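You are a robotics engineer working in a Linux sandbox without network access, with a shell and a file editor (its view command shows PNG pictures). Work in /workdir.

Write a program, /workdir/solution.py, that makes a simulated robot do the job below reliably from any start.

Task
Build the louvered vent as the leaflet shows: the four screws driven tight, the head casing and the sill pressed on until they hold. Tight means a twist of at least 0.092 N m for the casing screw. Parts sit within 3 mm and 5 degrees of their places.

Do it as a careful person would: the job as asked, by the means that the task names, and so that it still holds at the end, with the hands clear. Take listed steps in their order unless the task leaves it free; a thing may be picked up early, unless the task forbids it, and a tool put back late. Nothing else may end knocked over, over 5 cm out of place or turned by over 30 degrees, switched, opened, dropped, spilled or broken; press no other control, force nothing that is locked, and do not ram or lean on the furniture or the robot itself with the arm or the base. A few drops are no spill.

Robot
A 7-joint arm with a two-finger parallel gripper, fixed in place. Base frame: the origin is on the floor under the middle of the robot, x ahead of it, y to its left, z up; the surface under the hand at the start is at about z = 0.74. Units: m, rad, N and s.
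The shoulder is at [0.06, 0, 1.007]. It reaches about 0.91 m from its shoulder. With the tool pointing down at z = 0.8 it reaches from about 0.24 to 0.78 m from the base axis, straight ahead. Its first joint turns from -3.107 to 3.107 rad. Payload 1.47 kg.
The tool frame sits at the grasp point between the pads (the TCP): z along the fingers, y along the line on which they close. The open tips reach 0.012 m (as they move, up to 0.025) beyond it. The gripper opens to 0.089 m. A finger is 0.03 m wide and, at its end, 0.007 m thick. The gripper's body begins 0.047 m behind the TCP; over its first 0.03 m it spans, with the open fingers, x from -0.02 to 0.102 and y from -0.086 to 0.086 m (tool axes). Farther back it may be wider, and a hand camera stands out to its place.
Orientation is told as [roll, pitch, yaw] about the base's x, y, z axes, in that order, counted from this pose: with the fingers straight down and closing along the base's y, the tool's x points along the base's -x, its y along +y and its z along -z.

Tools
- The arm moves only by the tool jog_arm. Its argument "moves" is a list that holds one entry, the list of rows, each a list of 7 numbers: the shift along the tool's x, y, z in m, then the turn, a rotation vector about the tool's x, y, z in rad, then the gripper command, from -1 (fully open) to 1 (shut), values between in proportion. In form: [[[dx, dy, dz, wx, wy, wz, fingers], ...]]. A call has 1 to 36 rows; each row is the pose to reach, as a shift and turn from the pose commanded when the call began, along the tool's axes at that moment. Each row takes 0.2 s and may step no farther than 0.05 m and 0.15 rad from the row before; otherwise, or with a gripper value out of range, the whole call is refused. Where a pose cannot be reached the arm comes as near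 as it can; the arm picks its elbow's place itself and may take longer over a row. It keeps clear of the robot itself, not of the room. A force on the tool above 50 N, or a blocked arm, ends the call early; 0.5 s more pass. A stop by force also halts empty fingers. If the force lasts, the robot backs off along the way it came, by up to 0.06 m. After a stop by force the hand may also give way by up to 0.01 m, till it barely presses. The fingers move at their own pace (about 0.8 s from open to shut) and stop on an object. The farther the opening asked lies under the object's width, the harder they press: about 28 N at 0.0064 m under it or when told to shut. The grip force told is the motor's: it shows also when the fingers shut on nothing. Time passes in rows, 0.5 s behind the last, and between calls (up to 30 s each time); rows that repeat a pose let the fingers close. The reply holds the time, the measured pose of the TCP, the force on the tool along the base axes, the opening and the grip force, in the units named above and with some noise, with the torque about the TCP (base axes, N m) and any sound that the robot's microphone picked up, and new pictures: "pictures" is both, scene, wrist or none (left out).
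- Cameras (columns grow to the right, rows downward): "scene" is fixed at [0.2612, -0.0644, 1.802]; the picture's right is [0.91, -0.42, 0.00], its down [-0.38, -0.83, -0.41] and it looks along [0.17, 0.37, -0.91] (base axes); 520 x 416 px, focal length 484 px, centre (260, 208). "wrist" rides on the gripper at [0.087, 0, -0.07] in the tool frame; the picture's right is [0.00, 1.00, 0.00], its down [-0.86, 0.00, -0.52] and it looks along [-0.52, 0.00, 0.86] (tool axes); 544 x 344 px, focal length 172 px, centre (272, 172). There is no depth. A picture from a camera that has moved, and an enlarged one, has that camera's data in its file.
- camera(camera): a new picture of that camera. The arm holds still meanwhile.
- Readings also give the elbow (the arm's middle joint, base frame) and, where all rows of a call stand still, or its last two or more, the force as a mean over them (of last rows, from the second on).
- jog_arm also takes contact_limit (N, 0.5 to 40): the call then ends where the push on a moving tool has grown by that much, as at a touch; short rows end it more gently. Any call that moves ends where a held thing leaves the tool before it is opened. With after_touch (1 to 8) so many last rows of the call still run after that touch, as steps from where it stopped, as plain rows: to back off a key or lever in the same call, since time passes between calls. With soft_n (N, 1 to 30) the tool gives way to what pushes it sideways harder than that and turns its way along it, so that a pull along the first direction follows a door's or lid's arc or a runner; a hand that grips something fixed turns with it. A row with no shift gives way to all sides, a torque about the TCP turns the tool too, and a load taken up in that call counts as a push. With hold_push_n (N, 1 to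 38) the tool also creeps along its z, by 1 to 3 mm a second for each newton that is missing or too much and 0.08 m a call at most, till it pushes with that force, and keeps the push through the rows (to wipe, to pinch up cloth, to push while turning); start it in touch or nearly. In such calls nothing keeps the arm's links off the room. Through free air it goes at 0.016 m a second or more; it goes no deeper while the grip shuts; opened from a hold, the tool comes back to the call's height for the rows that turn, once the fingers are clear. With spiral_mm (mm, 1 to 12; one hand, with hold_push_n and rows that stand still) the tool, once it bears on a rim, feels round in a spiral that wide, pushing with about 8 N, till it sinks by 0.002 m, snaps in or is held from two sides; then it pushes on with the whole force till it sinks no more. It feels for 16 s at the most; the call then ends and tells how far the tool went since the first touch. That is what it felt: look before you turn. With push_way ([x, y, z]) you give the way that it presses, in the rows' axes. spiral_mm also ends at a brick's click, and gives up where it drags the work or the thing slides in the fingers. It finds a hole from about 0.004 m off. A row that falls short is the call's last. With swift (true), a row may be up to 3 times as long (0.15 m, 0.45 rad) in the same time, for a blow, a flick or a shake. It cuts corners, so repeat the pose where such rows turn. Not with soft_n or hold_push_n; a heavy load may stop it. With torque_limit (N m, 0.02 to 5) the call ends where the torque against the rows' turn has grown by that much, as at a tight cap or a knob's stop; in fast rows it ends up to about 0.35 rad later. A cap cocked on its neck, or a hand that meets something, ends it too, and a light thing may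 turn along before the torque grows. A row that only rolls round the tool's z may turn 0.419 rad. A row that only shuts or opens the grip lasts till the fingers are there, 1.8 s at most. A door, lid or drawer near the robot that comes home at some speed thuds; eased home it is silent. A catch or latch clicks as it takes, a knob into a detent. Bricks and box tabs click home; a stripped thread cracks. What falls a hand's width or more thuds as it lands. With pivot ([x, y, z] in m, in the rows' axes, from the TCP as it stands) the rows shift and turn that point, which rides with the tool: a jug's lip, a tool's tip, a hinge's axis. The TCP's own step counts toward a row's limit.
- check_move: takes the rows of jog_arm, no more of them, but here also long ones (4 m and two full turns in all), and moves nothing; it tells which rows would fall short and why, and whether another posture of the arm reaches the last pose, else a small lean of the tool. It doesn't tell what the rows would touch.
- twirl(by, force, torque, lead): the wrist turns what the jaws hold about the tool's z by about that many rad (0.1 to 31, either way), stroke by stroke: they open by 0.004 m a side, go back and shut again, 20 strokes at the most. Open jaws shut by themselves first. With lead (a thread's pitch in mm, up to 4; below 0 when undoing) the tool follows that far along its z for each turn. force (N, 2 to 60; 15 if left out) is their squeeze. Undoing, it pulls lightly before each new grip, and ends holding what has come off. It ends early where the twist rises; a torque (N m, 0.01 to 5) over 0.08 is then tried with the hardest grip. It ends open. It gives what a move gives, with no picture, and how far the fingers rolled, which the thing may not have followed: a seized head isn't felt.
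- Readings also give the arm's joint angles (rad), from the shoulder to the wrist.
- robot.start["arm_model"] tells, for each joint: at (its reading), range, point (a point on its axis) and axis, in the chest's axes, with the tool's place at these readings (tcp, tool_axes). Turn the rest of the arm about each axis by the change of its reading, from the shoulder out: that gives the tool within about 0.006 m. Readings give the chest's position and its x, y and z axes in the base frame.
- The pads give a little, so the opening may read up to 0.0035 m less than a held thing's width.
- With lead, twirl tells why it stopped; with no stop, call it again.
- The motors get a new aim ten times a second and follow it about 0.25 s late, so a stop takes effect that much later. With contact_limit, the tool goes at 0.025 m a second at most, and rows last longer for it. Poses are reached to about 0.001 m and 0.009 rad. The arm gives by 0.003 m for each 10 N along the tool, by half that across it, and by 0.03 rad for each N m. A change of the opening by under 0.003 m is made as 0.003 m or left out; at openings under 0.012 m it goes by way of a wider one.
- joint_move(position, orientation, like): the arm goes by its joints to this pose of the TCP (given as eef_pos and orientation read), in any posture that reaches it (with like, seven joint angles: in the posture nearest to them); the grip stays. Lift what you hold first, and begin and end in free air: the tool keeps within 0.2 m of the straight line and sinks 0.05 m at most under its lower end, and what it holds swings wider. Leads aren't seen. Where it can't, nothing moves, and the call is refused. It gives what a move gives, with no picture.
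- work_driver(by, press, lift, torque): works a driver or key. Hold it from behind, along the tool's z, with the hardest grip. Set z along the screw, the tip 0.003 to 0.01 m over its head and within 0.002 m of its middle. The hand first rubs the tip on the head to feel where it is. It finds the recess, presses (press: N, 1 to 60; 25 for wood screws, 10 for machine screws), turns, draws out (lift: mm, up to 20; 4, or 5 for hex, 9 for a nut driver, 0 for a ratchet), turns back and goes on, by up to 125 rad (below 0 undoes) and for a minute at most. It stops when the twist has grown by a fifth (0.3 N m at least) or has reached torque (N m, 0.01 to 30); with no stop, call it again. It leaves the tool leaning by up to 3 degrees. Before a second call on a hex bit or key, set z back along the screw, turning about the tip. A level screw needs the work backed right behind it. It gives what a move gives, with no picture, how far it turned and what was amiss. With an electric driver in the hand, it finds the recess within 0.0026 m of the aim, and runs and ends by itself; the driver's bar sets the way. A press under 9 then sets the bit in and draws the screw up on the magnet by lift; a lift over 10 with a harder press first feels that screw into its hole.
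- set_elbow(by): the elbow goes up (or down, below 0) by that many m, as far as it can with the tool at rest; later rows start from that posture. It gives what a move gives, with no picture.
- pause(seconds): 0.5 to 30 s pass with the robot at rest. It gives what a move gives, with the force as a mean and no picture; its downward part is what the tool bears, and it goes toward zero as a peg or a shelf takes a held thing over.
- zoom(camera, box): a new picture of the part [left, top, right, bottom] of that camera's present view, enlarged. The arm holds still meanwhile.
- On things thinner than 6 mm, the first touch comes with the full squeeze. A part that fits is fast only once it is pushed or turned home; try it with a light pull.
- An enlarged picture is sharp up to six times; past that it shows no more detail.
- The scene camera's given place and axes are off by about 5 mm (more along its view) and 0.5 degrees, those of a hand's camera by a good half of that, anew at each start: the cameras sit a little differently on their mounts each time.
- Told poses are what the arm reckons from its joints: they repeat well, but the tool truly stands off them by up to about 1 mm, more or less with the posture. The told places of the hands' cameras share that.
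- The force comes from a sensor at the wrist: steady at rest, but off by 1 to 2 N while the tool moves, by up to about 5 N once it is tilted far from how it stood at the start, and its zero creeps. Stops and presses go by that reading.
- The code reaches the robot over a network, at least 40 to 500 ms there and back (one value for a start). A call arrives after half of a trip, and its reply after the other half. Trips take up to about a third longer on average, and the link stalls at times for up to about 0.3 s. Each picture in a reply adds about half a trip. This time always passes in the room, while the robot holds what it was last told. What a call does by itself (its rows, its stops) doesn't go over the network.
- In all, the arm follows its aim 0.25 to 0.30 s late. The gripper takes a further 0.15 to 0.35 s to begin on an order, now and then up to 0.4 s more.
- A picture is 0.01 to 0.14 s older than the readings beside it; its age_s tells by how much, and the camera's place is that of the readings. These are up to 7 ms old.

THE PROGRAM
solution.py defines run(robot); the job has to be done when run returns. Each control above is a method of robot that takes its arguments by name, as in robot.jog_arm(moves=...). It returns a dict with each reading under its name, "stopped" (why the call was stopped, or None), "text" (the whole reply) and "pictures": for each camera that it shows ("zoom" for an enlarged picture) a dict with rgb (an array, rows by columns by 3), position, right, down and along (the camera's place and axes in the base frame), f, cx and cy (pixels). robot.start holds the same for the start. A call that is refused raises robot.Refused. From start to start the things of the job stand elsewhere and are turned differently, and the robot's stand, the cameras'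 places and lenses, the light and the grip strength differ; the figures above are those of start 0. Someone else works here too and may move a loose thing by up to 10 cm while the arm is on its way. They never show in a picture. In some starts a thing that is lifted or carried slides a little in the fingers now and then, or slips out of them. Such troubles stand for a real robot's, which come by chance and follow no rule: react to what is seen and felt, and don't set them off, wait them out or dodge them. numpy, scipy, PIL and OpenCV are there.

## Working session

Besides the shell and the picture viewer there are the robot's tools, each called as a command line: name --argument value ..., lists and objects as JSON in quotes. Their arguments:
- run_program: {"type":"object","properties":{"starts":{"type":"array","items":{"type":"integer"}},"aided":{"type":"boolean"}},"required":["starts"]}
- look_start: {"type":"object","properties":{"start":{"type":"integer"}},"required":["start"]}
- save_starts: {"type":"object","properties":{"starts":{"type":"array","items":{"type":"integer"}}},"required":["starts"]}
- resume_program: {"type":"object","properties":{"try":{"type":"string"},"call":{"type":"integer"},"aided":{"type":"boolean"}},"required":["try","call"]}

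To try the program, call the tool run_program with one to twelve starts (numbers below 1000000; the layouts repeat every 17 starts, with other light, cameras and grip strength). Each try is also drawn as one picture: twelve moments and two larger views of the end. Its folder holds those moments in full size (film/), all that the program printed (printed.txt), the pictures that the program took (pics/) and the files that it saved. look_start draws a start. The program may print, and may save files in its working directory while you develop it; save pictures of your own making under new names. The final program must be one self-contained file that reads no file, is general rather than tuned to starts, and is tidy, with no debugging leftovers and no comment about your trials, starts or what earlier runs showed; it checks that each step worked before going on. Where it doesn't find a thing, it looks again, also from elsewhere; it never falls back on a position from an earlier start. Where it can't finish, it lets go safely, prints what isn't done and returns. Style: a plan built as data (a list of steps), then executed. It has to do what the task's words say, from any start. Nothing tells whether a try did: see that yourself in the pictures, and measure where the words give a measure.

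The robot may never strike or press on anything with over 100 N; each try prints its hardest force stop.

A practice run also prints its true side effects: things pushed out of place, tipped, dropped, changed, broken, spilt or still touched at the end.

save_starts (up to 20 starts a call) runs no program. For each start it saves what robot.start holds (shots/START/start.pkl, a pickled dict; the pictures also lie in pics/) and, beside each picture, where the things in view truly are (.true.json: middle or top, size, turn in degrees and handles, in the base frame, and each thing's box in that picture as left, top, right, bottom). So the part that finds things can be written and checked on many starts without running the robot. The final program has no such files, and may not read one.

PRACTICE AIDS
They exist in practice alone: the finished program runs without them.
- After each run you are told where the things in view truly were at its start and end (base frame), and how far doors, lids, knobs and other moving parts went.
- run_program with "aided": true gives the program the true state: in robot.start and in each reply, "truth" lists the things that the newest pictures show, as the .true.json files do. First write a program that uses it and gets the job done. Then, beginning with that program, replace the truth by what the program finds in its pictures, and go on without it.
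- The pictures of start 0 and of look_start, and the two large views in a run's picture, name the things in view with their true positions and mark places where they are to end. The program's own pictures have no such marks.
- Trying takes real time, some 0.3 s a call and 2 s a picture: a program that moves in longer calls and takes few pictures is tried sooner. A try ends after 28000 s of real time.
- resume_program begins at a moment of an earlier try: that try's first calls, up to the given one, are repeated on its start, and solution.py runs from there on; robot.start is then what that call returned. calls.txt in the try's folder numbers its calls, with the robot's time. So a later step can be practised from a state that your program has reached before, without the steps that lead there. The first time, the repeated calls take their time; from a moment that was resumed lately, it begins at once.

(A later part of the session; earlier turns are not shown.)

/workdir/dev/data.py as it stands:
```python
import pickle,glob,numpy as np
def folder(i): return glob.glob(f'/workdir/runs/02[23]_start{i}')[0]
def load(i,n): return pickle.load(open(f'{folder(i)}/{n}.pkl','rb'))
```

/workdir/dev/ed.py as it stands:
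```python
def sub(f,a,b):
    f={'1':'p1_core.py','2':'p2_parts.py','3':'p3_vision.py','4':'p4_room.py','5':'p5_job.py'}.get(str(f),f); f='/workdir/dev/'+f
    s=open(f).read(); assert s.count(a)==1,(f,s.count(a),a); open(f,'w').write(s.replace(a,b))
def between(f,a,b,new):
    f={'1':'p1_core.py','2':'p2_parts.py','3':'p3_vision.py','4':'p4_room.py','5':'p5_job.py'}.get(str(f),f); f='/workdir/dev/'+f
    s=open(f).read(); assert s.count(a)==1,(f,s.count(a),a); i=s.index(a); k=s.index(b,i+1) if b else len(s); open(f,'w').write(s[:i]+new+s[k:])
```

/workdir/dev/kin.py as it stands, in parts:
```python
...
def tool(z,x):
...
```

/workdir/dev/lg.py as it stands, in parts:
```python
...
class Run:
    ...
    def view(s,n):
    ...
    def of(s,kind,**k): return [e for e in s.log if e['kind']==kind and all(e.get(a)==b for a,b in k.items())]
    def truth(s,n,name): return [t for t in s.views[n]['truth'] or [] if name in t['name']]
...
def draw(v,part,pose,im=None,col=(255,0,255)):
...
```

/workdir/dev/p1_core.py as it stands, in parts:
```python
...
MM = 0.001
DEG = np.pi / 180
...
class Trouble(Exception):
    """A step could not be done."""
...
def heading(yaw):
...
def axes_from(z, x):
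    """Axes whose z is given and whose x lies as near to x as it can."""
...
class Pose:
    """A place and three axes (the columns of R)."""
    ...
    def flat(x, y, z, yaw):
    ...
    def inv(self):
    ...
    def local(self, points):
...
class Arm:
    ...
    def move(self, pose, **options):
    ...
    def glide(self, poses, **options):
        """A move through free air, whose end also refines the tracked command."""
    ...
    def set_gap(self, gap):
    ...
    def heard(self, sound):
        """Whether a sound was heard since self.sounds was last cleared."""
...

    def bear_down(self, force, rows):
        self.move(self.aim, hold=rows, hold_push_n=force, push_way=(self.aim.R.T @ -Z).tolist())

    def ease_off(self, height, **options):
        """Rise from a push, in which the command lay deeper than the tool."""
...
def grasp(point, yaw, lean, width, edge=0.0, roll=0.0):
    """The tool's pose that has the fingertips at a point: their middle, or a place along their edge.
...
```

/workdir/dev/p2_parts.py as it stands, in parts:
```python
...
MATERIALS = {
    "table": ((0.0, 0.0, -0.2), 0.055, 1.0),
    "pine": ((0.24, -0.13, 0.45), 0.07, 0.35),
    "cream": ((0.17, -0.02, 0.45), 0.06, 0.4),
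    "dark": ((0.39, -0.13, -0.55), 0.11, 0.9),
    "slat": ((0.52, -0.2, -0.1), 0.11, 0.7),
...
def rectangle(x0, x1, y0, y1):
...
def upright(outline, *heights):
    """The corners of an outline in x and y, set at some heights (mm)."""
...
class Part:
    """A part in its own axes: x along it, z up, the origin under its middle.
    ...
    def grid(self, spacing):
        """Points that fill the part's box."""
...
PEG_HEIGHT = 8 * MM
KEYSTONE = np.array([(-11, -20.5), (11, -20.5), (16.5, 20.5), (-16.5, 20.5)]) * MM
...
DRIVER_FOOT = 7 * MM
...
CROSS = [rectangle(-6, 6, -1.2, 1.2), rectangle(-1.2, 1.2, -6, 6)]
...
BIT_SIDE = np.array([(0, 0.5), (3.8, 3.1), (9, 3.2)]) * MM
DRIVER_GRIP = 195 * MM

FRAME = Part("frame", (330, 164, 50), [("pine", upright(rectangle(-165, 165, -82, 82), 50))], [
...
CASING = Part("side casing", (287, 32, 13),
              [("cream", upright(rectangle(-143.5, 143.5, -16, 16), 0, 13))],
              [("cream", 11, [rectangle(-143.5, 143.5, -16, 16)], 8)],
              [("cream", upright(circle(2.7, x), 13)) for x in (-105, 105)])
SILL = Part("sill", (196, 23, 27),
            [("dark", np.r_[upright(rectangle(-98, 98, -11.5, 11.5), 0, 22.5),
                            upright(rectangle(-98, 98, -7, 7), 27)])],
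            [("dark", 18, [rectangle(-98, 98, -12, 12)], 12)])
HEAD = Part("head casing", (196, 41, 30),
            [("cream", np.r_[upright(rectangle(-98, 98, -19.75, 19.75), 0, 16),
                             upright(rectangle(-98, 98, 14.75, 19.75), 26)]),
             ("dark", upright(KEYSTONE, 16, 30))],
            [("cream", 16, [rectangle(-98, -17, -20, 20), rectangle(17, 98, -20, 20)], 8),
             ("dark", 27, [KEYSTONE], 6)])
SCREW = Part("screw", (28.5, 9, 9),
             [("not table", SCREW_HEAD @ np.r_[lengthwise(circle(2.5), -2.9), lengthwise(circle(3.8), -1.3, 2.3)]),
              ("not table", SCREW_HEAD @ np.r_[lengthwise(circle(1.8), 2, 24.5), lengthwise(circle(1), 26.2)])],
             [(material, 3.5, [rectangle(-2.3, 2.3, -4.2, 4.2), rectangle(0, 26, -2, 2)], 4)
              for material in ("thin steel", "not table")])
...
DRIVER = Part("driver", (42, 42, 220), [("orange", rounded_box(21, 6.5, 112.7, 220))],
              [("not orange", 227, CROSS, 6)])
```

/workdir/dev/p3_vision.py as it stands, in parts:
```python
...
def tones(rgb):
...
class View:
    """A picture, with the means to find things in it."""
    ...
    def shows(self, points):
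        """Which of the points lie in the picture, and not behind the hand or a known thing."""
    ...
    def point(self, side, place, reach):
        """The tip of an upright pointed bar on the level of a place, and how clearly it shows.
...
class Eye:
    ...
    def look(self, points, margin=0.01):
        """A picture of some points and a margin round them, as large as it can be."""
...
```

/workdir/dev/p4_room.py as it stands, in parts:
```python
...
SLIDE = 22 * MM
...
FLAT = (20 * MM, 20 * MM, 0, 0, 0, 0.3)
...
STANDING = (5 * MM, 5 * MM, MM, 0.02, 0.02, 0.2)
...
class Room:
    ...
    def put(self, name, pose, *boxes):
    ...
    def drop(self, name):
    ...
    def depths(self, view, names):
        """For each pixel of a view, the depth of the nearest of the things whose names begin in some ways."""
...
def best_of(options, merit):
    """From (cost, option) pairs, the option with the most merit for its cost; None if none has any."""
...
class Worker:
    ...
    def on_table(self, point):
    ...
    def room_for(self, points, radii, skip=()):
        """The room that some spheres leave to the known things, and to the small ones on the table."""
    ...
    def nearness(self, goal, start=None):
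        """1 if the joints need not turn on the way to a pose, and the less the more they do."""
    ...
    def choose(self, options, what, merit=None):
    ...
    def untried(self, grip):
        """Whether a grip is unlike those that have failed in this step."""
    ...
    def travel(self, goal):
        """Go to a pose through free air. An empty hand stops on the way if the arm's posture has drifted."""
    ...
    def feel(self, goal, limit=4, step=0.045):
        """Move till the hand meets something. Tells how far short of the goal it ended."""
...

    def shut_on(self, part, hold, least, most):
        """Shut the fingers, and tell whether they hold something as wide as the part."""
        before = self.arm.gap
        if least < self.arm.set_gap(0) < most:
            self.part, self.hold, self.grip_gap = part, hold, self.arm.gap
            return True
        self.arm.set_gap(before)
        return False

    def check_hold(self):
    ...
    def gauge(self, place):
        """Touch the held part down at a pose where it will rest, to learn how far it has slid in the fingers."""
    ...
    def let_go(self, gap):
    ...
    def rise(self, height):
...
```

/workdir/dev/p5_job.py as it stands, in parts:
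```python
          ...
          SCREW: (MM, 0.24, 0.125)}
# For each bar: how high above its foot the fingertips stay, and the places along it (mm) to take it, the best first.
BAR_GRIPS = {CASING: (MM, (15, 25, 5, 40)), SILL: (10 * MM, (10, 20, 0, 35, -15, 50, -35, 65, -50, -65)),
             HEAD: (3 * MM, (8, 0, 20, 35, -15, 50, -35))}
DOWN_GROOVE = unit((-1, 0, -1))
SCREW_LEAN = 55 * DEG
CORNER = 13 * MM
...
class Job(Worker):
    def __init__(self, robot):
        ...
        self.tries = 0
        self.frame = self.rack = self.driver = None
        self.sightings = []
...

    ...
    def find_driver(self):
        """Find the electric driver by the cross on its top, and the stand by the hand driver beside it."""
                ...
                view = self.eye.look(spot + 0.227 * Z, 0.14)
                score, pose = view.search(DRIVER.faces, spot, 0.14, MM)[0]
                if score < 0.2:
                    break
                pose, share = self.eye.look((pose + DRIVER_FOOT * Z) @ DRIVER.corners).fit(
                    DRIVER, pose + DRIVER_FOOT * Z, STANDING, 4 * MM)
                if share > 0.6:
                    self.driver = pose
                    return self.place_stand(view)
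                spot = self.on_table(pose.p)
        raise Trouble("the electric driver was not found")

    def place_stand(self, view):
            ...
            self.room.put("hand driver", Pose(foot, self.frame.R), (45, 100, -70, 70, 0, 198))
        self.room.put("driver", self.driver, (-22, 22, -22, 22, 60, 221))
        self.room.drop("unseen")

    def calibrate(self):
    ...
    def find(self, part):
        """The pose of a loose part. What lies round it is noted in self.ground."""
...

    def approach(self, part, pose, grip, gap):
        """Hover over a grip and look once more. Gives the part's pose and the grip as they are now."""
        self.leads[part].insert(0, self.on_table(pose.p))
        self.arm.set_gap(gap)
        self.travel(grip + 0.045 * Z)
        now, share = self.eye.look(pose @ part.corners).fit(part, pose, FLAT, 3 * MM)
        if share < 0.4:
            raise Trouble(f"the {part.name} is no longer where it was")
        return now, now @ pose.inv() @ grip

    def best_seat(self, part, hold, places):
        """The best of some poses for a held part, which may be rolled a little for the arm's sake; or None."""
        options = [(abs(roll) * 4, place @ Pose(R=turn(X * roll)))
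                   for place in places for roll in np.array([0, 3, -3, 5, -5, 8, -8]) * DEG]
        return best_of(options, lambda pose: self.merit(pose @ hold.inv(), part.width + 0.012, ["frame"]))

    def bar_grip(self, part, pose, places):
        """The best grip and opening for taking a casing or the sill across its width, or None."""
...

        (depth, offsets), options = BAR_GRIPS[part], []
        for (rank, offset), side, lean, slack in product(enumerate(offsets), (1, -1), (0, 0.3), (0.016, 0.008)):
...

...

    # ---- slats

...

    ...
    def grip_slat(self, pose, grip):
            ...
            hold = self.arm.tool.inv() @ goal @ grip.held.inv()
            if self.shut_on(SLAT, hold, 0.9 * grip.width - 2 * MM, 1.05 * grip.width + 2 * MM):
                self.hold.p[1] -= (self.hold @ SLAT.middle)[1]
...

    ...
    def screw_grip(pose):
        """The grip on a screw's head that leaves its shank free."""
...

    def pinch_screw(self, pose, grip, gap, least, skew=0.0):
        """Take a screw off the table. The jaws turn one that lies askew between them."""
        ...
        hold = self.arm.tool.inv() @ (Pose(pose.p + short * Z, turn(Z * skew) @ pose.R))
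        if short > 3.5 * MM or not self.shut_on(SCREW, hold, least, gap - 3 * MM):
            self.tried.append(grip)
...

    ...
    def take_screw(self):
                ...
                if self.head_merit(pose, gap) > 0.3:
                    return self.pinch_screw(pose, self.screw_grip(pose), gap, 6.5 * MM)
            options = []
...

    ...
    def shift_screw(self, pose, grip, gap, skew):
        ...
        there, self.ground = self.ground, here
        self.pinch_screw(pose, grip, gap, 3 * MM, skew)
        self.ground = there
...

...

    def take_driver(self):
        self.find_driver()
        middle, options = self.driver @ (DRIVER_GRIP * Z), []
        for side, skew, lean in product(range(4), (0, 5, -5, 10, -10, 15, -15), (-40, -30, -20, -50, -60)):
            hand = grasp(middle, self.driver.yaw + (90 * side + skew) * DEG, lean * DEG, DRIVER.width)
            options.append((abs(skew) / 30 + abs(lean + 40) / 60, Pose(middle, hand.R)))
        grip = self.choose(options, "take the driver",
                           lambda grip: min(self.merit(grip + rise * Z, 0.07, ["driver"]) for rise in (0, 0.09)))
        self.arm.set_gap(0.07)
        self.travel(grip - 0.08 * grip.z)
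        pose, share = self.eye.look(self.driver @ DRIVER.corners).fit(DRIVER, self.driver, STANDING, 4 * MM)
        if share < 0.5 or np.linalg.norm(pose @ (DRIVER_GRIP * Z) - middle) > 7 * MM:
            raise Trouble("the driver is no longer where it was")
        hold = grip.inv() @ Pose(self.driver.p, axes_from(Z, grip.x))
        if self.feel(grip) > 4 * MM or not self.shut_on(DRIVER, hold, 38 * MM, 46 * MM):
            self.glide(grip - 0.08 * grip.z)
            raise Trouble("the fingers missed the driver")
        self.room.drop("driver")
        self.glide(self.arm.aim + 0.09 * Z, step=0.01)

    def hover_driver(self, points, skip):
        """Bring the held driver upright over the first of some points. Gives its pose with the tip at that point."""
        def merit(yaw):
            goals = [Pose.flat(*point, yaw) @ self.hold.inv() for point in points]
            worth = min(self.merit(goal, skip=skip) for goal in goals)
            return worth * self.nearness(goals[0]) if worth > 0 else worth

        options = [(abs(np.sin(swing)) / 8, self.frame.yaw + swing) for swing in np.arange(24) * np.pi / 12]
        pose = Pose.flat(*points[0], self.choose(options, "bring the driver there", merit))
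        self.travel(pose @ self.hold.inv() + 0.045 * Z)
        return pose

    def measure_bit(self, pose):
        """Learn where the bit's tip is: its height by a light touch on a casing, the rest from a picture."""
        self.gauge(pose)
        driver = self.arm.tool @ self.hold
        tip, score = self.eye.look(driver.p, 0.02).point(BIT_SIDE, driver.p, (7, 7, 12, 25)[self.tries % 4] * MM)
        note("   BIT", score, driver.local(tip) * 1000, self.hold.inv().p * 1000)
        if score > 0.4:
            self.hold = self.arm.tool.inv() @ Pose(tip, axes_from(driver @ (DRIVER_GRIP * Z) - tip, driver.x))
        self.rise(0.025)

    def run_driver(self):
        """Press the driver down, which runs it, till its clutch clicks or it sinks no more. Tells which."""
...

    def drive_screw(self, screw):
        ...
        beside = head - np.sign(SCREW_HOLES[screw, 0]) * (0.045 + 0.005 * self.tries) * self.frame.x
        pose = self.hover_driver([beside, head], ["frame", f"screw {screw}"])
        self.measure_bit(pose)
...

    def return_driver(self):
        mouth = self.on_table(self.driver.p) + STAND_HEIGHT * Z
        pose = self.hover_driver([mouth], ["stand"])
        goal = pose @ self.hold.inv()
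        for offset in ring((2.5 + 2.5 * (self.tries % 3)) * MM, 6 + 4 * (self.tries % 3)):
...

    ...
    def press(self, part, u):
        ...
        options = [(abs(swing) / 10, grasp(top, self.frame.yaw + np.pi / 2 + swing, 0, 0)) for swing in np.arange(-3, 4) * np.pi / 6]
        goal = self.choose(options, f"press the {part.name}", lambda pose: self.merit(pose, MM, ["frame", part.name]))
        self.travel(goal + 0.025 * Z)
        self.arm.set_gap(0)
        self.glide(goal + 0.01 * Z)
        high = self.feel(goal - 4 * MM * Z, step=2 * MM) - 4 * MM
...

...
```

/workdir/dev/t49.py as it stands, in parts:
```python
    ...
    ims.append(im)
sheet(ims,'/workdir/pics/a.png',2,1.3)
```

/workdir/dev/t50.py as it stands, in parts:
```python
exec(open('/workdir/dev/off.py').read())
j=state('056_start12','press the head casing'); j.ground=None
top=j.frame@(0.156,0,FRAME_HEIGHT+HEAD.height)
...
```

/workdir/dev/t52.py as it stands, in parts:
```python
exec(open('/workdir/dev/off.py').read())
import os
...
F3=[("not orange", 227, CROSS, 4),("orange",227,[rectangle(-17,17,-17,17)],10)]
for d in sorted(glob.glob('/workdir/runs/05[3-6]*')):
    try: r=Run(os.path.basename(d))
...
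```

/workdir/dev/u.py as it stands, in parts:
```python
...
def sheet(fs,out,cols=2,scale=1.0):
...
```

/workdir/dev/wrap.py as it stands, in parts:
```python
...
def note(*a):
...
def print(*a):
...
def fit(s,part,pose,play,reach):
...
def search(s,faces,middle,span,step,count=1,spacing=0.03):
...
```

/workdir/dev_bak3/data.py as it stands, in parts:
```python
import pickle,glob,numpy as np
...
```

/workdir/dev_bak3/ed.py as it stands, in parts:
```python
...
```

```bash
cd /workdir/dev && cat > t53.py <<'E'
exec(open('/workdir/dev/off.py').read())
import os
H2 = Part("head casing", (196, 41, 30),
            [("cream", upright(rectangle(-98, 98, -19.75, 19.75), 0, 16)),
             ("cream", upright(rectangle(-98, 98, 14.75, 19.75), 16, 26)),
             ("dark", upright(KEYSTONE, 16, 30))],HEAD.faces)
for d in sorted(glob.glob('/workdir/runs/05[3-6]*')):
    try: r=Run(os.path.basename(d))
    except Exception as e: continue
    s=os.path.basename(d)
    for e in r.of('fit',part='head casing')[:3]:
        v=r.view(e['n']); s+=' |'
        T=r.truth(e['n'],'head casing')
        for P in (HEAD,H2):
            out,share=v.fit(P,Pose(*e['pose']),e['play'],e['reach'])
            s+=' %.2f'%share+(str(out.local(T[0]['centre'])[:2]*1000) if T else '')
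    if '|' in s: print(s.replace('  ',' '))
E
python3 t53.py
```

```text
053_start5 | 0.76[-0.2 1.2] 0.93[-0.1 1.2] | 0.30[ 2.5 -0.6] 0.40[ 0.1 -0.3] | 0.92[-0.4 1.3] 0.90[-0.3 1.3]
053_start8 | 0.84[-0.8 0.8] 0.94[-0.6 0.8] | 0.36[ 2.9 -0.2] 0.32[0.2 0.1] | 0.40[0.4 0.5] 0.40[0.4 0.5]
053_start9 | 0.55[0.1 0.7] 0.83[0.1 0.7] | 0.25[ 2.1 -0.1] 0.41[-0. -0.1] | 0.79[0.2 0.2] 0.81[-0.  0.2]
055_start4 | 0.77[0.5 1.6] 0.89[0.3 1.7] | 0.30[ 1.5 -1.1] 0.40[-0.2 -0.7] | 0.64[1.3 1.3] 0.31[0.3 1.3]
056_start11 | 0.72[-0.2 2.5] 0.93[-0.1 2.5] | 0.23[ 2.4 -1.9] 0.37[ 0.1 -1.7] | 0.82[-0.3 2.2] 0.84[-0.3 2.2]
056_start12 | 0.74[-0.2 0.6] 0.93[-0.1 0.6] | 0.26[2.4 0.1] 0.36[0. 0.3] | 0.13[-0.9 0.8] 0.15[-0.9 0.8]
056_start15 | 0.73[-0.3 1.1] 0.94[-0.3 1.1] | 0.22[ 2. -0.5] 0.37[ 0.2 -0.5] | 0.73[-0.1 0.4] 0.72[-0.2 0.4]
056_start16 | 0.76[-0.9 0.8] 0.92[-0.8 0.8] | 0.25[ 2.9 -0.2] 0.39[0.8 0.1] | 0.89[-0.6 1. ] 0.89[-0.6 1. ]
056_start2 | 0.67[-0.4 1.4] 0.87[-0.  1.5] | 0.30[ 2.2 -0.8] 0.37[-0. -0.8] | 0.92[-0.1 1.5] 0.92[0.1 1.5]
```

```bash
cd /workdir/dev && cat > t53.py <<'E'
exec(open('/workdir/dev/off.py').read())
import os
def H(L,C=98): return Part("head casing", (196, 41, 30),
            [("cream", upright(rectangle(-L, L, -19.75, 19.75), 0, 16)),
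             ("cream", upright(rectangle(-C, C, 14.75, 19.75), 16, 26)),
             ("dark", upright(KEYSTONE, 16, 30))],HEAD.faces)
for d in sorted(glob.glob('/workdir/runs/05[3-6]*')):
    try: r=Run(os.path.basename(d))
    except Exception as e: continue
    s=os.path.basename(d)
    for e in r.of('fit',part='head casing')[:3]:
        v=r.view(e['n']); s+=' |'
        for P in (H(98),H(97),H(96),H(95),H(94)):
            out,share=v.fit(P,Pose(*e['pose']),e['play'],e['reach'])
            s+=' %.2f'%share
    if '|' in s: print(s.replace('  ',' '))
r=Run('056_start12'); e=[e for e in r.of('fit') if e['n']==594][0]; v=r.view(594)
im=draw(v,H(98),Pose(*e['out'])); sheet([cv2.resize(im[0:110,190:370],None,fx=4,fy=4,interpolation=cv2.INTER_NEAREST),cv2.resize(im[234:344,190:370],None,fx=4,fy=4,interpolation=cv2.INTER_NEAREST)],'/workdir/pics/a.png',2,0.7)
E
python3 t53.py
```

```text
053_start5 | 0.93 0.93 0.60 0.60 0.60 | 0.40 0.26 0.28 0.28 0.28 | 0.90 0.84 0.34 0.34 0.33
053_start8 | 0.94 0.94 0.69 0.69 0.70 | 0.32 0.32 0.35 0.38 0.38 | 0.40 0.55 0.68 0.79 0.76
053_start9 | 0.83 0.54 0.35 0.36 0.41 | 0.41 0.22 0.25 0.24 0.22 | 0.81 0.75 0.73 0.64 0.11
055_start4 | 0.89 0.88 0.62 0.56 0.51 | 0.40 0.29 0.30 0.30 0.26 | 0.31 0.87 0.78 0.30 0.25
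056_start11 | 0.93 0.88 0.59 0.59 0.59 | 0.37 0.24 0.25 0.25 0.23 | 0.84 0.73 0.72 0.12 0.13
056_start12 | 0.93 0.79 0.60 0.60 0.60 | 0.36 0.29 0.27 0.27 0.19 | 0.15 0.54 0.55 0.65 0.65
056_start15 | 0.94 0.75 0.60 0.60 0.60 | 0.37 0.21 0.27 0.24 0.22 | 0.72 0.72 0.71 0.70 0.13
056_start16 | 0.92 0.92 0.61 0.61 0.62 | 0.39 0.25 0.27 0.27 0.27 | 0.89 0.81 0.34 0.36 0.36
056_start2 | 0.87 0.67 0.52 0.42 0.46 | 0.37 0.25 0.27 0.31 0.31 | 0.92 0.78 0.72 0.33 0.32
```

View /workdir/pics/a.png

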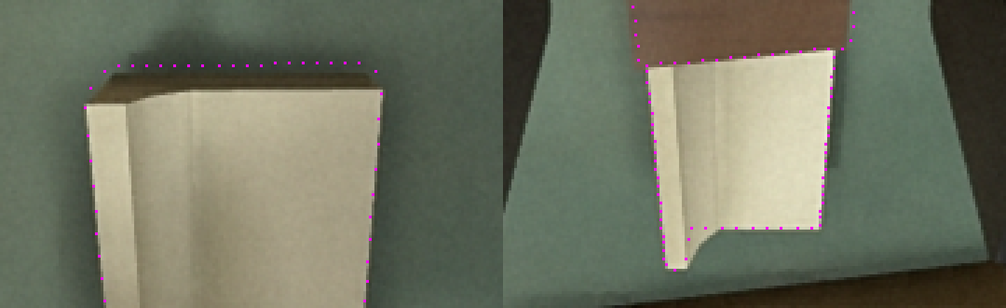

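```bash
cd /workdir/dev && cat > t53.py <<'E'
exec(open('/workdir/dev/off.py').read())
import os
def H(m): return Part("head casing", (196, 41, 30),
            [(m, upright(rectangle(-98, 98, -19.75, 19.75), 0, 16)),
             (m, upright(rectangle(-98, 98, 14.75, 19.75), 16, 26)),
             ("dark", upright(KEYSTONE, 16, 30))],HEAD.faces)
for d in sorted(glob.glob('/workdir/runs/05[3-6]*')):
    try: r=Run(os.path.basename(d))
    except Exception as e: continue
    s=os.path.basename(d)
    for e in r.of('fit',part='head casing')[:3]:
        v=r.view(e['n']); s+=' |'; T=r.truth(e['n'],'head casing')
        for P in (H('cream'),H('not table')):
            out,share=v.fit(P,Pose(*e['pose']),e['play'],e['reach'])
            s+=' %.2f'%share+(str(out.local(T[0]['centre'])[:2]*1000) if T else '')
    if '|' in s: print(s.replace('  ',' '))
E
python3 t53.py
```

```text
053_start5 | 0.93[-0.1 1.2] 0.90[-0.3 1.1] | 0.40[ 0.1 -0.3] 0.40[0.1 0. ] | 0.90[-0.3 1.3] 0.91[-0.4 1.3]
053_start8 | 0.94[-0.6 0.8] 0.78[-0.7 0.9] | 0.32[0.2 0.1] 0.32[0.1 0.5] | 0.40[0.4 0.5] 0.77[-0.3 0.5]
053_start9 | 0.83[0.1 0.7] 0.44[-0.1 0.7] | 0.41[-0. -0.1] 0.37[ 0.2 -0. ] | 0.81[-0.  0.2] 0.64[-0.6 0.3]
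055_start4 | 0.89[0.3 1.7] 0.74[0.5 1.9] | 0.40[-0.2 -0.7] 0.40[-0.2 -0.2] | 0.31[0.3 1.3] 0.82[0.7 1.3]
056_start11 | 0.93[-0.1 2.5] 0.67[-0.4 2.6] | 0.37[ 0.1 -1.7] 0.40[ 0.3 -1.4] | 0.84[-0.3 2.2] 0.75[-0.7 2.3]
056_start12 | 0.93[-0.1 0.6] 0.60[-0.4 0.6] | 0.36[0. 0.3] 0.40[0.1 0.7] | 0.15[-0.9 0.8] 0.70[0.2 0.8]
056_start15 | 0.94[-0.3 1.1] 0.52[-0.5 1.1] | 0.37[ 0.2 -0.5] 0.39[ 0.4 -0.6] | 0.72[-0.2 0.4] 0.70[-0.8 0.5]
056_start16 | 0.92[-0.8 0.8] 0.89[-1.  0.8] | 0.39[0.8 0.1] 0.36[0.8 0.3] | 0.89[-0.6 1. ] 0.86[-0.7 0.9]
056_start2 | 0.87[-0.  1.5] 0.65[-0.  1.8] | 0.37[-0. -0.8] 0.37[ 0.2 -0.8] | 0.92[0.1 1.5] 0.82[-0.  1.5]
```

```bash
cd /workdir/dev && cat > t53.py <<'E'
exec(open('/workdir/dev/off.py').read())
import os
r=Run('056_start12'); v=r.view(594); np.set_printoptions(precision=2)
print(v.tones[16:32:2,270].T)
MATERIALS['shade']=((0.27,-0.1,-0.4),0.09,0.9)
_l=View.likeness
def lk(s,m): return np.max([_l(s,x) for x in m.split(' or ')],0)
View.likeness=lk
def H(m): return Part("head casing", (196, 41, 30),
            [(m, upright(rectangle(-98, 98, -19.75, 19.75), 0, 16)),
             (m, upright(rectangle(-98, 98, 14.75, 19.75), 16, 26)),
             ("dark", upright(KEYSTONE, 16, 30))],HEAD.faces)
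def H3(): return Part("head casing", (196, 41, 30),
            [('cream', np.r_[upright(rectangle(-98, 98, -19.75, 19.75), 16),upright(rectangle(-80, 80, -19.75, 19.75), 0)]),
             ('cream', upright(rectangle(-98, 98, 14.75, 19.75), 16, 26)),
             ("dark", upright(KEYSTONE, 16, 30))],HEAD.faces)
for d in sorted(glob.glob('/workdir/runs/05[3-6]*')):
    try: r=Run(os.path.basename(d))
    except Exception as e: continue
    s=os.path.basename(d)
    for e in r.of('fit',part='head casing')[:3]:
        v=r.view(e['n']); s+=' |'; T=r.truth(e['n'],'head casing')
        for P in (H('cream'),H('cream or dark'),H('cream or shade'),H3()):
            out,share=v.fit(P,Pose(*e['pose']),e['play'],e['reach'])
            s+=' %.2f'%share+('(%.1f)'%(out.local(T[0]['centre'])[0]*1000) if T else '')
    if '|' in s: print(s.replace('  ',' '))
E
python3 t53.py
```

```text
[[ 0.    0.03  0.01  0.03  0.03  0.14  0.24  0.25]
 [-0.02 -0.02 -0.02 -0.01 -0.02 -0.15 -0.18 -0.25]
 [-0.42 -0.52 -0.56 -0.63 -0.69 -0.78 -0.73 -0.72]]
053_start5 | 0.93(-0.1) 0.93(-0.1) 0.93(-0.1) 0.93(-0.1) | 0.40(0.1) 0.40(0.1) 0.40(0.1) 0.40(0.1) | 0.90(-0.3) 0.90(-0.3) 0.93(-0.3) 0.90(-0.3)
053_start8 | 0.94(-0.6) 0.94(-0.6) 0.94(-0.6) 0.94(-0.6) | 0.32(0.2) 0.32(0.2) 0.32(0.2) 0.32(0.2) | 0.40(0.4) 0.40(0.4) 0.90(-0.4) 0.85(0.1)
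053_start9 | 0.83(0.1) 0.83(0.1) 0.83(0.1) 0.83(0.1) | 0.41(-0.0) 0.41(-0.0) 0.41(-0.0) 0.41(-0.0) | 0.81(-0.0) 0.81(-0.1) 0.83(-0.2) 0.81(-0.0)
055_start4 | 0.89(0.3) 0.89(0.3) 0.89(0.3) 0.89(0.3) | 0.40(-0.2) 0.40(-0.2) 0.40(-0.2) 0.40(-0.2) | 0.31(0.3) 0.31(0.3) 0.92(0.6) 0.91(0.1)
056_start11 | 0.93(-0.1) 0.93(-0.1) 0.93(-0.1) 0.93(-0.1) | 0.37(0.1) 0.37(0.1) 0.37(0.1) 0.37(0.1) | 0.84(-0.3) 0.84(-0.3) 0.84(-0.4) 0.84(-0.3)
056_start12 | 0.93(-0.1) 0.93(-0.1) 0.93(-0.1) 0.93(-0.1) | 0.36(0.0) 0.36(0.0) 0.36(0.0) 0.36(0.0) | 0.15(-0.9) 0.69(0.2) 0.75(-0.1) 0.75(0.2)
056_start15 | 0.94(-0.3) 0.94(-0.3) 0.94(-0.3) 0.94(-0.3) | 0.37(0.2) 0.37(0.2) 0.37(0.2) 0.37(0.2) | 0.72(-0.2) 0.73(-0.2) 0.74(-0.3) 0.72(-0.2)
056_start16 | 0.92(-0.8) 0.92(-0.8) 0.92(-0.8) 0.92(-0.8) | 0.39(0.8) 0.39(0.8) 0.39(0.8) 0.39(0.8) | 0.89(-0.6) 0.89(-0.6) 0.89(-0.6) 0.89(-0.6)
056_start2 | 0.87(-0.0) 0.87(-0.0) 0.87(-0.0) 0.87(-0.0) | 0.37(-0.0) 0.37(-0.0) 0.37(-0.0) 0.37(-0.0) | 0.92(0.1) 0.92(0.1) 0.92(0.1) 0.92(0.1)
```

```bash
cd /workdir/dev && cat > e_.py <<'E'
from ed import *
between(2,'HEAD = Part("head casing"','             ("dark", upright(KEYSTONE','''HEAD = Part("head casing", (196, 41, 30),
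            [("cream", np.r_[upright(rectangle(-80, 80, -19.75, 19.75), 0),
                             upright(rectangle(-98, 98, -19.75, 19.75), 16)]),
             ("cream", upright(rectangle(-98, 98, 14.75, 19.75), 16, 26)),
''')
sub(2,'''[("not orange", 227, CROSS, 6)])''','''[("not orange", 227, CROSS, 6), ("orange", 227, [rectangle(-18, 18, -18, 18)], 14)])
DRIVER_BOX = (-22, 22, -22, 22, 60, 221)''')
sub(2,'DRIVER_GRIP = 195 * MM\n','')
between(5,'# For each bar:','DOWN_GROOVE =','''# For each bar: how high above its foot the fingertips stay, how high it may ride on its pegs till it is pressed,
# and the places along it (mm) to take it, the best first.
Bar = namedtuple("Bar", "depth rides offsets")
BARS = {CASING: Bar(MM, 2.5 * MM, (15, 25, 5, 40, 60)),
        SILL: Bar(10 * MM, 5 * MM, (10, 20, 0, 35, -15, 50, -35, 65, -50, -65)),
        HEAD: Bar(3 * MM, 5 * MM, (8, 0, 20, 35, -15, 50, -35))}
# Grips on the driver that keep its bit in the camera's view: the lean (degrees), the height and the set-back (mm).
DRIVER_GRIPS = ((-40, 195, 0), (-30, 195, 0), (-20, 195, 0), (-50, 168, 8), (-60, 138, 5))
''')
between(5,'                score, pose = view.search(DRIVER.faces','        raise Trouble("the electric driver was not','''                score, pose = view.search(DRIVER.faces, spot, 0.14, MM)[0]
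                if score < 0.26:
                    break
                pose += DRIVER_FOOT * Z
                pose, share = self.eye.look(pose @ DRIVER.corners).fit(DRIVER, pose, STANDING, 4 * MM)
                if share > 0.6:
                    self.driver = pose
                    return self.place_stand(view)
                spot = self.on_table(pose.p)
''')
sub(5,'''        self.room.put("driver", self.driver, (-22, 22, -22, 22, 60, 221))
        self.room.drop("unseen")''','''        self.room.put("driver", self.driver, DRIVER_BOX)
        self.room.drop("unseen")''')
between(5,'    def approach(self','    def best_seat','''    def approach(self, part, pose, grip, gap):
        """Hover over a grip and look once more. Gives the part's pose and the grip as they are now."""
        self.leads[part].insert(0, self.on_table(pose.p))
        self.arm.set_gap(gap)
        self.travel(grip + 0.045 * Z)
        view = self.eye.look(pose @ part.corners)
        view.depth = self.room.depths(view, ("frame", "rack", "stand"))
        now, share = view.fit(part, pose, FLAT, 3 * MM)
        if share < 0.4:
            self.tried.append(grip)
            raise Trouble(f"the {part.name} is no longer seen where it was")
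        return now, now @ pose.inv() @ grip

''')
between(5,'        (depth, offsets), options = BAR_GRIPS','    # ---- slats','''        bar, options = BARS[part], []
        for (rank, offset), side, (lean, high), slack in product(
                enumerate(bar.offsets), (1, -1), ((0, 0), (0, 4 * MM), (0.3, 0.3 * CORNER)), (0.016, 0.008)):
            grip = grasp(pose @ (side * offset * MM, 0, bar.depth + high), pose.yaw + (side < 0) * np.pi,
                         lean, part.width)
            options.append((0.1 * rank + 70 * high + 20 * (0.016 - slack), (grip, part.width + slack)))
        return best_of(options, merit)

    def take_bar(self, part, places):
        """Take a casing or the sill; one that leaves the fingers no room is first slid aside."""
        for _ in range(3):
            pose = self.find(part)
            choice = self.bar_grip(part, pose, places)
            if choice:
                self.pinch_bar(part, pose, *choice)
                return self.rise(0.06)
            self.slide_bar(part, pose, places)
        raise Trouble(f"the {part.name} does not come to lie where it can be taken")

    def slide_bar(self, part, pose, places):
        """Pinch a bar wherever the fingers have room, and slide it over the table to where it can be taken."""
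        gap, body = part.width + 7 * MM, pose @ part.grid(6 * MM)
        options = [(abs(share) + 60 * high, grasp(pose @ (share * part.length, 0, high), pose.yaw + side, 0, part.width))
                   for share in np.linspace(-0.45, 0.45, 11) for side in (0, np.pi)
                   for high in np.linspace(BARS[part].depth, part.height - 2.5 * MM, 5)]
        grip = self.choose(options, f"take or shift the {part.name}",
                           lambda grip: self.untried(grip) and self.merit(grip, gap, ["table"], 2 * MM))
        least = np.minimum(self.room_for(body, 0), 0) - 2 * MM

        def merit(shift):
            for share in np.linspace(0.2, 1, 5):
                if (np.any(self.room_for(body + share * shift, 0) < least)
                        or self.merit(grip + share * shift, gap, ["table"]) <= 0):
                    return -1.0
            return 1.0 if self.bar_grip(part, pose + shift, places) else 0.1

        options = [(far + abs(np.cos(swing)) / 50, far * heading(pose.yaw + swing))
                   for swing in np.arange(8) * np.pi / 4 for far in (0.015, 0.03, 0.06)]
        shift = self.choose(options, f"shift the {part.name}", merit)
        note("   SLIDE", self.frame.R.T @ shift * 1000, pose.local(grip.p) * 1000, merit(shift))
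        self.pinch_bar(part, pose, grip, gap)
        self.feel(self.arm.aim + shift, 5)
        self.leads[part].insert(0, self.on_table(self.arm.tool @ self.hold.p))
        self.let_go(gap)
        self.rise(0.045)

    def pinch_bar(self, part, pose, grip, gap):
        pose, grip = self.approach(part, pose, grip, gap)
        self.glide(grip + 0.035 * Z)
        if self.feel(grip) > 3 * MM or not self.shut_on(part, self.arm.tool.inv() @ pose, part.width, 4 * MM):
            self.tried.append(grip)
            self.rise(0.05)
            raise Trouble(f"the fingers missed the {part.name}")
        self.hold.p[1] = 0
        self.leads[part].pop(0)

    def onto_pegs(self, goal):
        """Lower the held part toward a pose of the tool, feeling round for its pegs. Tells whether it is on them."""
        unloaded, rides = self.arm.force[2], BARS[self.part].rides
        short = self.feel(goal - 2 * MM * Z, step=2.5 * MM) - 2 * MM
        while short > 2.5 * MM and self.arm.force[2] < unloaded + 7:
            self.arm.move(self.arm.aim - 1.5 * MM * Z)
            self.check_hold()
            short = self.arm.tool.p[2] - goal.p[2]
        if 2.5 * MM < short < PEG_HEIGHT + 2.5 * MM:
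            self.arm.bear_down(10, 3, spiral_mm=4)
            self.check_hold()
            short = self.arm.tool.p[2] - goal.p[2]
            note("   SPIRAL", short * 1000, self.frame.R.T @ (self.arm.tool.p - goal.p) * 1000)
        return short <= rides or self.arm.heard("snap")

    def seat(self, places):
        """Set the held part onto its pegs, in one of the poses that are right for it, and let go."""
        part = self.part
        place = self.best_seat(part, self.hold, places)
        if place is None:
            raise Trouble(f"no way to set down the {part.name}")
        self.travel(place @ self.hold.inv() + 0.04 * Z)
        self.arm.sounds.clear()
        for attempt, along in enumerate((0, 0, 4, -4)):
            if attempt == 1:
                self.gauge(place + PEG_HEIGHT * Z + 7 * MM * place.x)
            goal = place @ self.hold.inv() + along * MM * place.x
            self.glide(goal + (12 * MM if attempt else PEG_HEIGHT + SLIDE) * Z)
            if self.onto_pegs(goal):
                self.let_go(part.width + 0.012)
                return self.arm.ease_off(0.045)
            self.arm.ease_off(0.015)
        self.rise(0.03)
        raise Trouble(f"the {part.name} does not go onto its pegs")

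''')
sub(1,'''    def bear_down(self, force, rows):
        self.move(self.aim, hold=rows, hold_push_n=force, push_way=(self.aim.R.T @ -Z).tolist())''','''    def bear_down(self, force, rows, **options):
        self.move(self.aim, hold=rows, hold_push_n=force, push_way=(self.aim.R.T @ -Z).tolist(), **options)''')
sub(4,'''    def shut_on(self, part, hold, least, most):
        """Shut the fingers, and tell whether they hold something as wide as the part."""
        before = self.arm.gap
        if least < self.arm.set_gap(0) < most:''','''    def shut_on(self, part, hold, width, leeway):
        """Shut the fingers, and tell whether they hold something of about a width."""
        before = self.arm.gap
        if abs(self.arm.set_gap(0) - width) < leeway:''')
sub(5,'0.9 * grip.width - 2 * MM, 1.05 * grip.width + 2 * MM)','0.975 * grip.width, 0.075 * grip.width + 2 * MM)')
sub(5,'def pinch_screw(self, pose, grip, gap, least, skew=0.0):','def pinch_screw(self, pose, grip, gap, leeway, skew=0.0):')
sub(5,'self.shut_on(SCREW, hold, least, gap - 3 * MM)','self.shut_on(SCREW, hold, SCREW.width, leeway)')
sub(5,'self.screw_grip(pose), gap, 6.5 * MM)','self.screw_grip(pose), gap, 2.5 * MM)')
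sub(5,'self.pinch_screw(pose, grip, gap, 3 * MM, skew)','self.pinch_screw(pose, grip, gap, 6 * MM, skew)')
between(5,'    def take_driver(self):','    def run_driver','''    def take_driver(self):
        self.find_driver()
        options = []
        for side, skew, (lean, height, back) in product(range(4), (0, 5, -5, 10, -10, 15, -15), DRIVER_GRIPS):
            yaw = self.driver.yaw + (90 * side + skew) * DEG
            grip = Pose(self.driver @ (height * MM * Z) + back * MM * heading(yaw), grasp(Z, yaw, lean * DEG, 0).R)
            options.append((abs(skew) / 20 + abs(lean + 40) / 60, grip))
        grip = self.choose(options, "take the driver", lambda grip: self.untried(grip) and min(
            self.merit(grip + rise * Z, 0.07, ["driver"]) for rise in (0, 0.09)))
        self.arm.set_gap(0.07)
        self.travel(grip - 0.08 * grip.z)
        pose, share = self.eye.look(self.driver @ DRIVER.corners).fit(DRIVER, self.driver, STANDING, 4 * MM)
        if share < 0.5 or np.linalg.norm(pose @ DRIVER.middle - self.driver @ DRIVER.middle) > 7 * MM:
            self.tried.append(grip)
            raise Trouble("the driver is no longer seen where it was")
        hold = grip.inv() @ Pose(self.driver.p, axes_from(Z, grip.x))
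        if self.feel(grip) > 4 * MM or not self.shut_on(DRIVER, hold, 45 * MM, 7 * MM):
            self.glide(grip - 0.08 * grip.z)
            raise Trouble("the fingers missed the driver")
        self.driver_yaw = (grip @ hold).yaw
        self.room.drop("driver")
        self.glide(self.arm.aim + 0.09 * Z, step=0.01)

    def hover_driver(self, points, yaws, skip):
        """Bring the held driver upright over the first of some points. Gives its pose with the tip at that point."""
        def merit(yaw):
            goals = [Pose.flat(*point, yaw) @ self.hold.inv() for point in points]
            worth = min(self.merit(goal, skip=skip) for goal in goals)
            return worth * self.nearness(goals[0]) if worth > 0 else worth

        pose = Pose.flat(*points[0], self.choose(yaws, "bring the driver there", merit))
        self.travel(pose @ self.hold.inv() + 0.045 * Z)
        return pose

    def measure_bit(self, pose):
        """Learn where the bit's tip is: its height by a light touch on a casing, the rest from a picture."""
        self.gauge(pose)
        driver = self.arm.tool @ self.hold
        view = self.eye.look(driver.p, 0.02)
        tip, score = view.point(BIT_SIDE, driver.p, (7, 7, 12, 25)[self.tries % 4] * MM)
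        note("   BIT", score, driver.local(tip) * 1000, self.hold.inv().p * 1000, view.shows(tip))
        if score > 0.47 and view.shows(tip):
            pivot = driver @ (self.hold.inv().p * Z)
            self.hold = self.arm.tool.inv() @ Pose(tip, axes_from(pivot - tip, driver.x))
        self.rise(0.025)

''')
sub(5,'''        pose = self.hover_driver([beside, head], ["frame", f"screw {screw}"])''','''        yaws = [(abs(np.sin(swing)) / 8, self.frame.yaw + swing) for swing in np.arange(24) * np.pi / 12]
        pose = self.hover_driver([beside, head], yaws, ["frame", f"screw {screw}"])''')
sub(5,'''        pose = self.hover_driver([mouth], ["stand"])
''','''        yaws = [(abs(swing), self.driver_yaw + swing) for swing in np.arange(-2, 3) * 6 * DEG]
        pose = self.hover_driver([mouth], yaws, ["stand"])
''')
sub(5,'''        self.room.put("driver", self.driver, (-22, 22, -22, 22, 60, 221))

''','''        self.room.put("driver", self.driver, DRIVER_BOX)

''')
sub(5,'self.frame = self.rack = self.driver = None','self.frame = self.rack = self.driver = self.driver_yaw = None')
sub(5,'''        goal = self.choose(options, f"press the {part.name}", lambda pose: self.merit(pose, MM, ["frame", part.name]))
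        self.travel(goal + 0.025 * Z)
        self.arm.set_gap(0)
''','''        goal = self.choose(options, f"press the {part.name}", lambda pose: self.merit(pose, MM, ["frame", part.name]))
        self.arm.set_gap(0)
        self.travel(goal + 0.025 * Z)
''')
sub(5,'''        self.arm.set_gap(0)
        self.travel(goal + 0.025 * Z)
        self.glide(goal + 0.01 * Z)
''','''        self.arm.set_gap(0)
        self.travel(goal + 0.01 * Z)
''')
E
python3 e_.py && grep -n "DRIVER_GRIP\b\|BAR_GRIPS" p*.py; python3 mk.py; grep -n "def hand_spheres" -A3 p1_core.py | head -2
```

```text
317:def hand_spheres(gap):
318-    """The hand as spheres in the tool's axes: rows of x, y, z and radius."""
```

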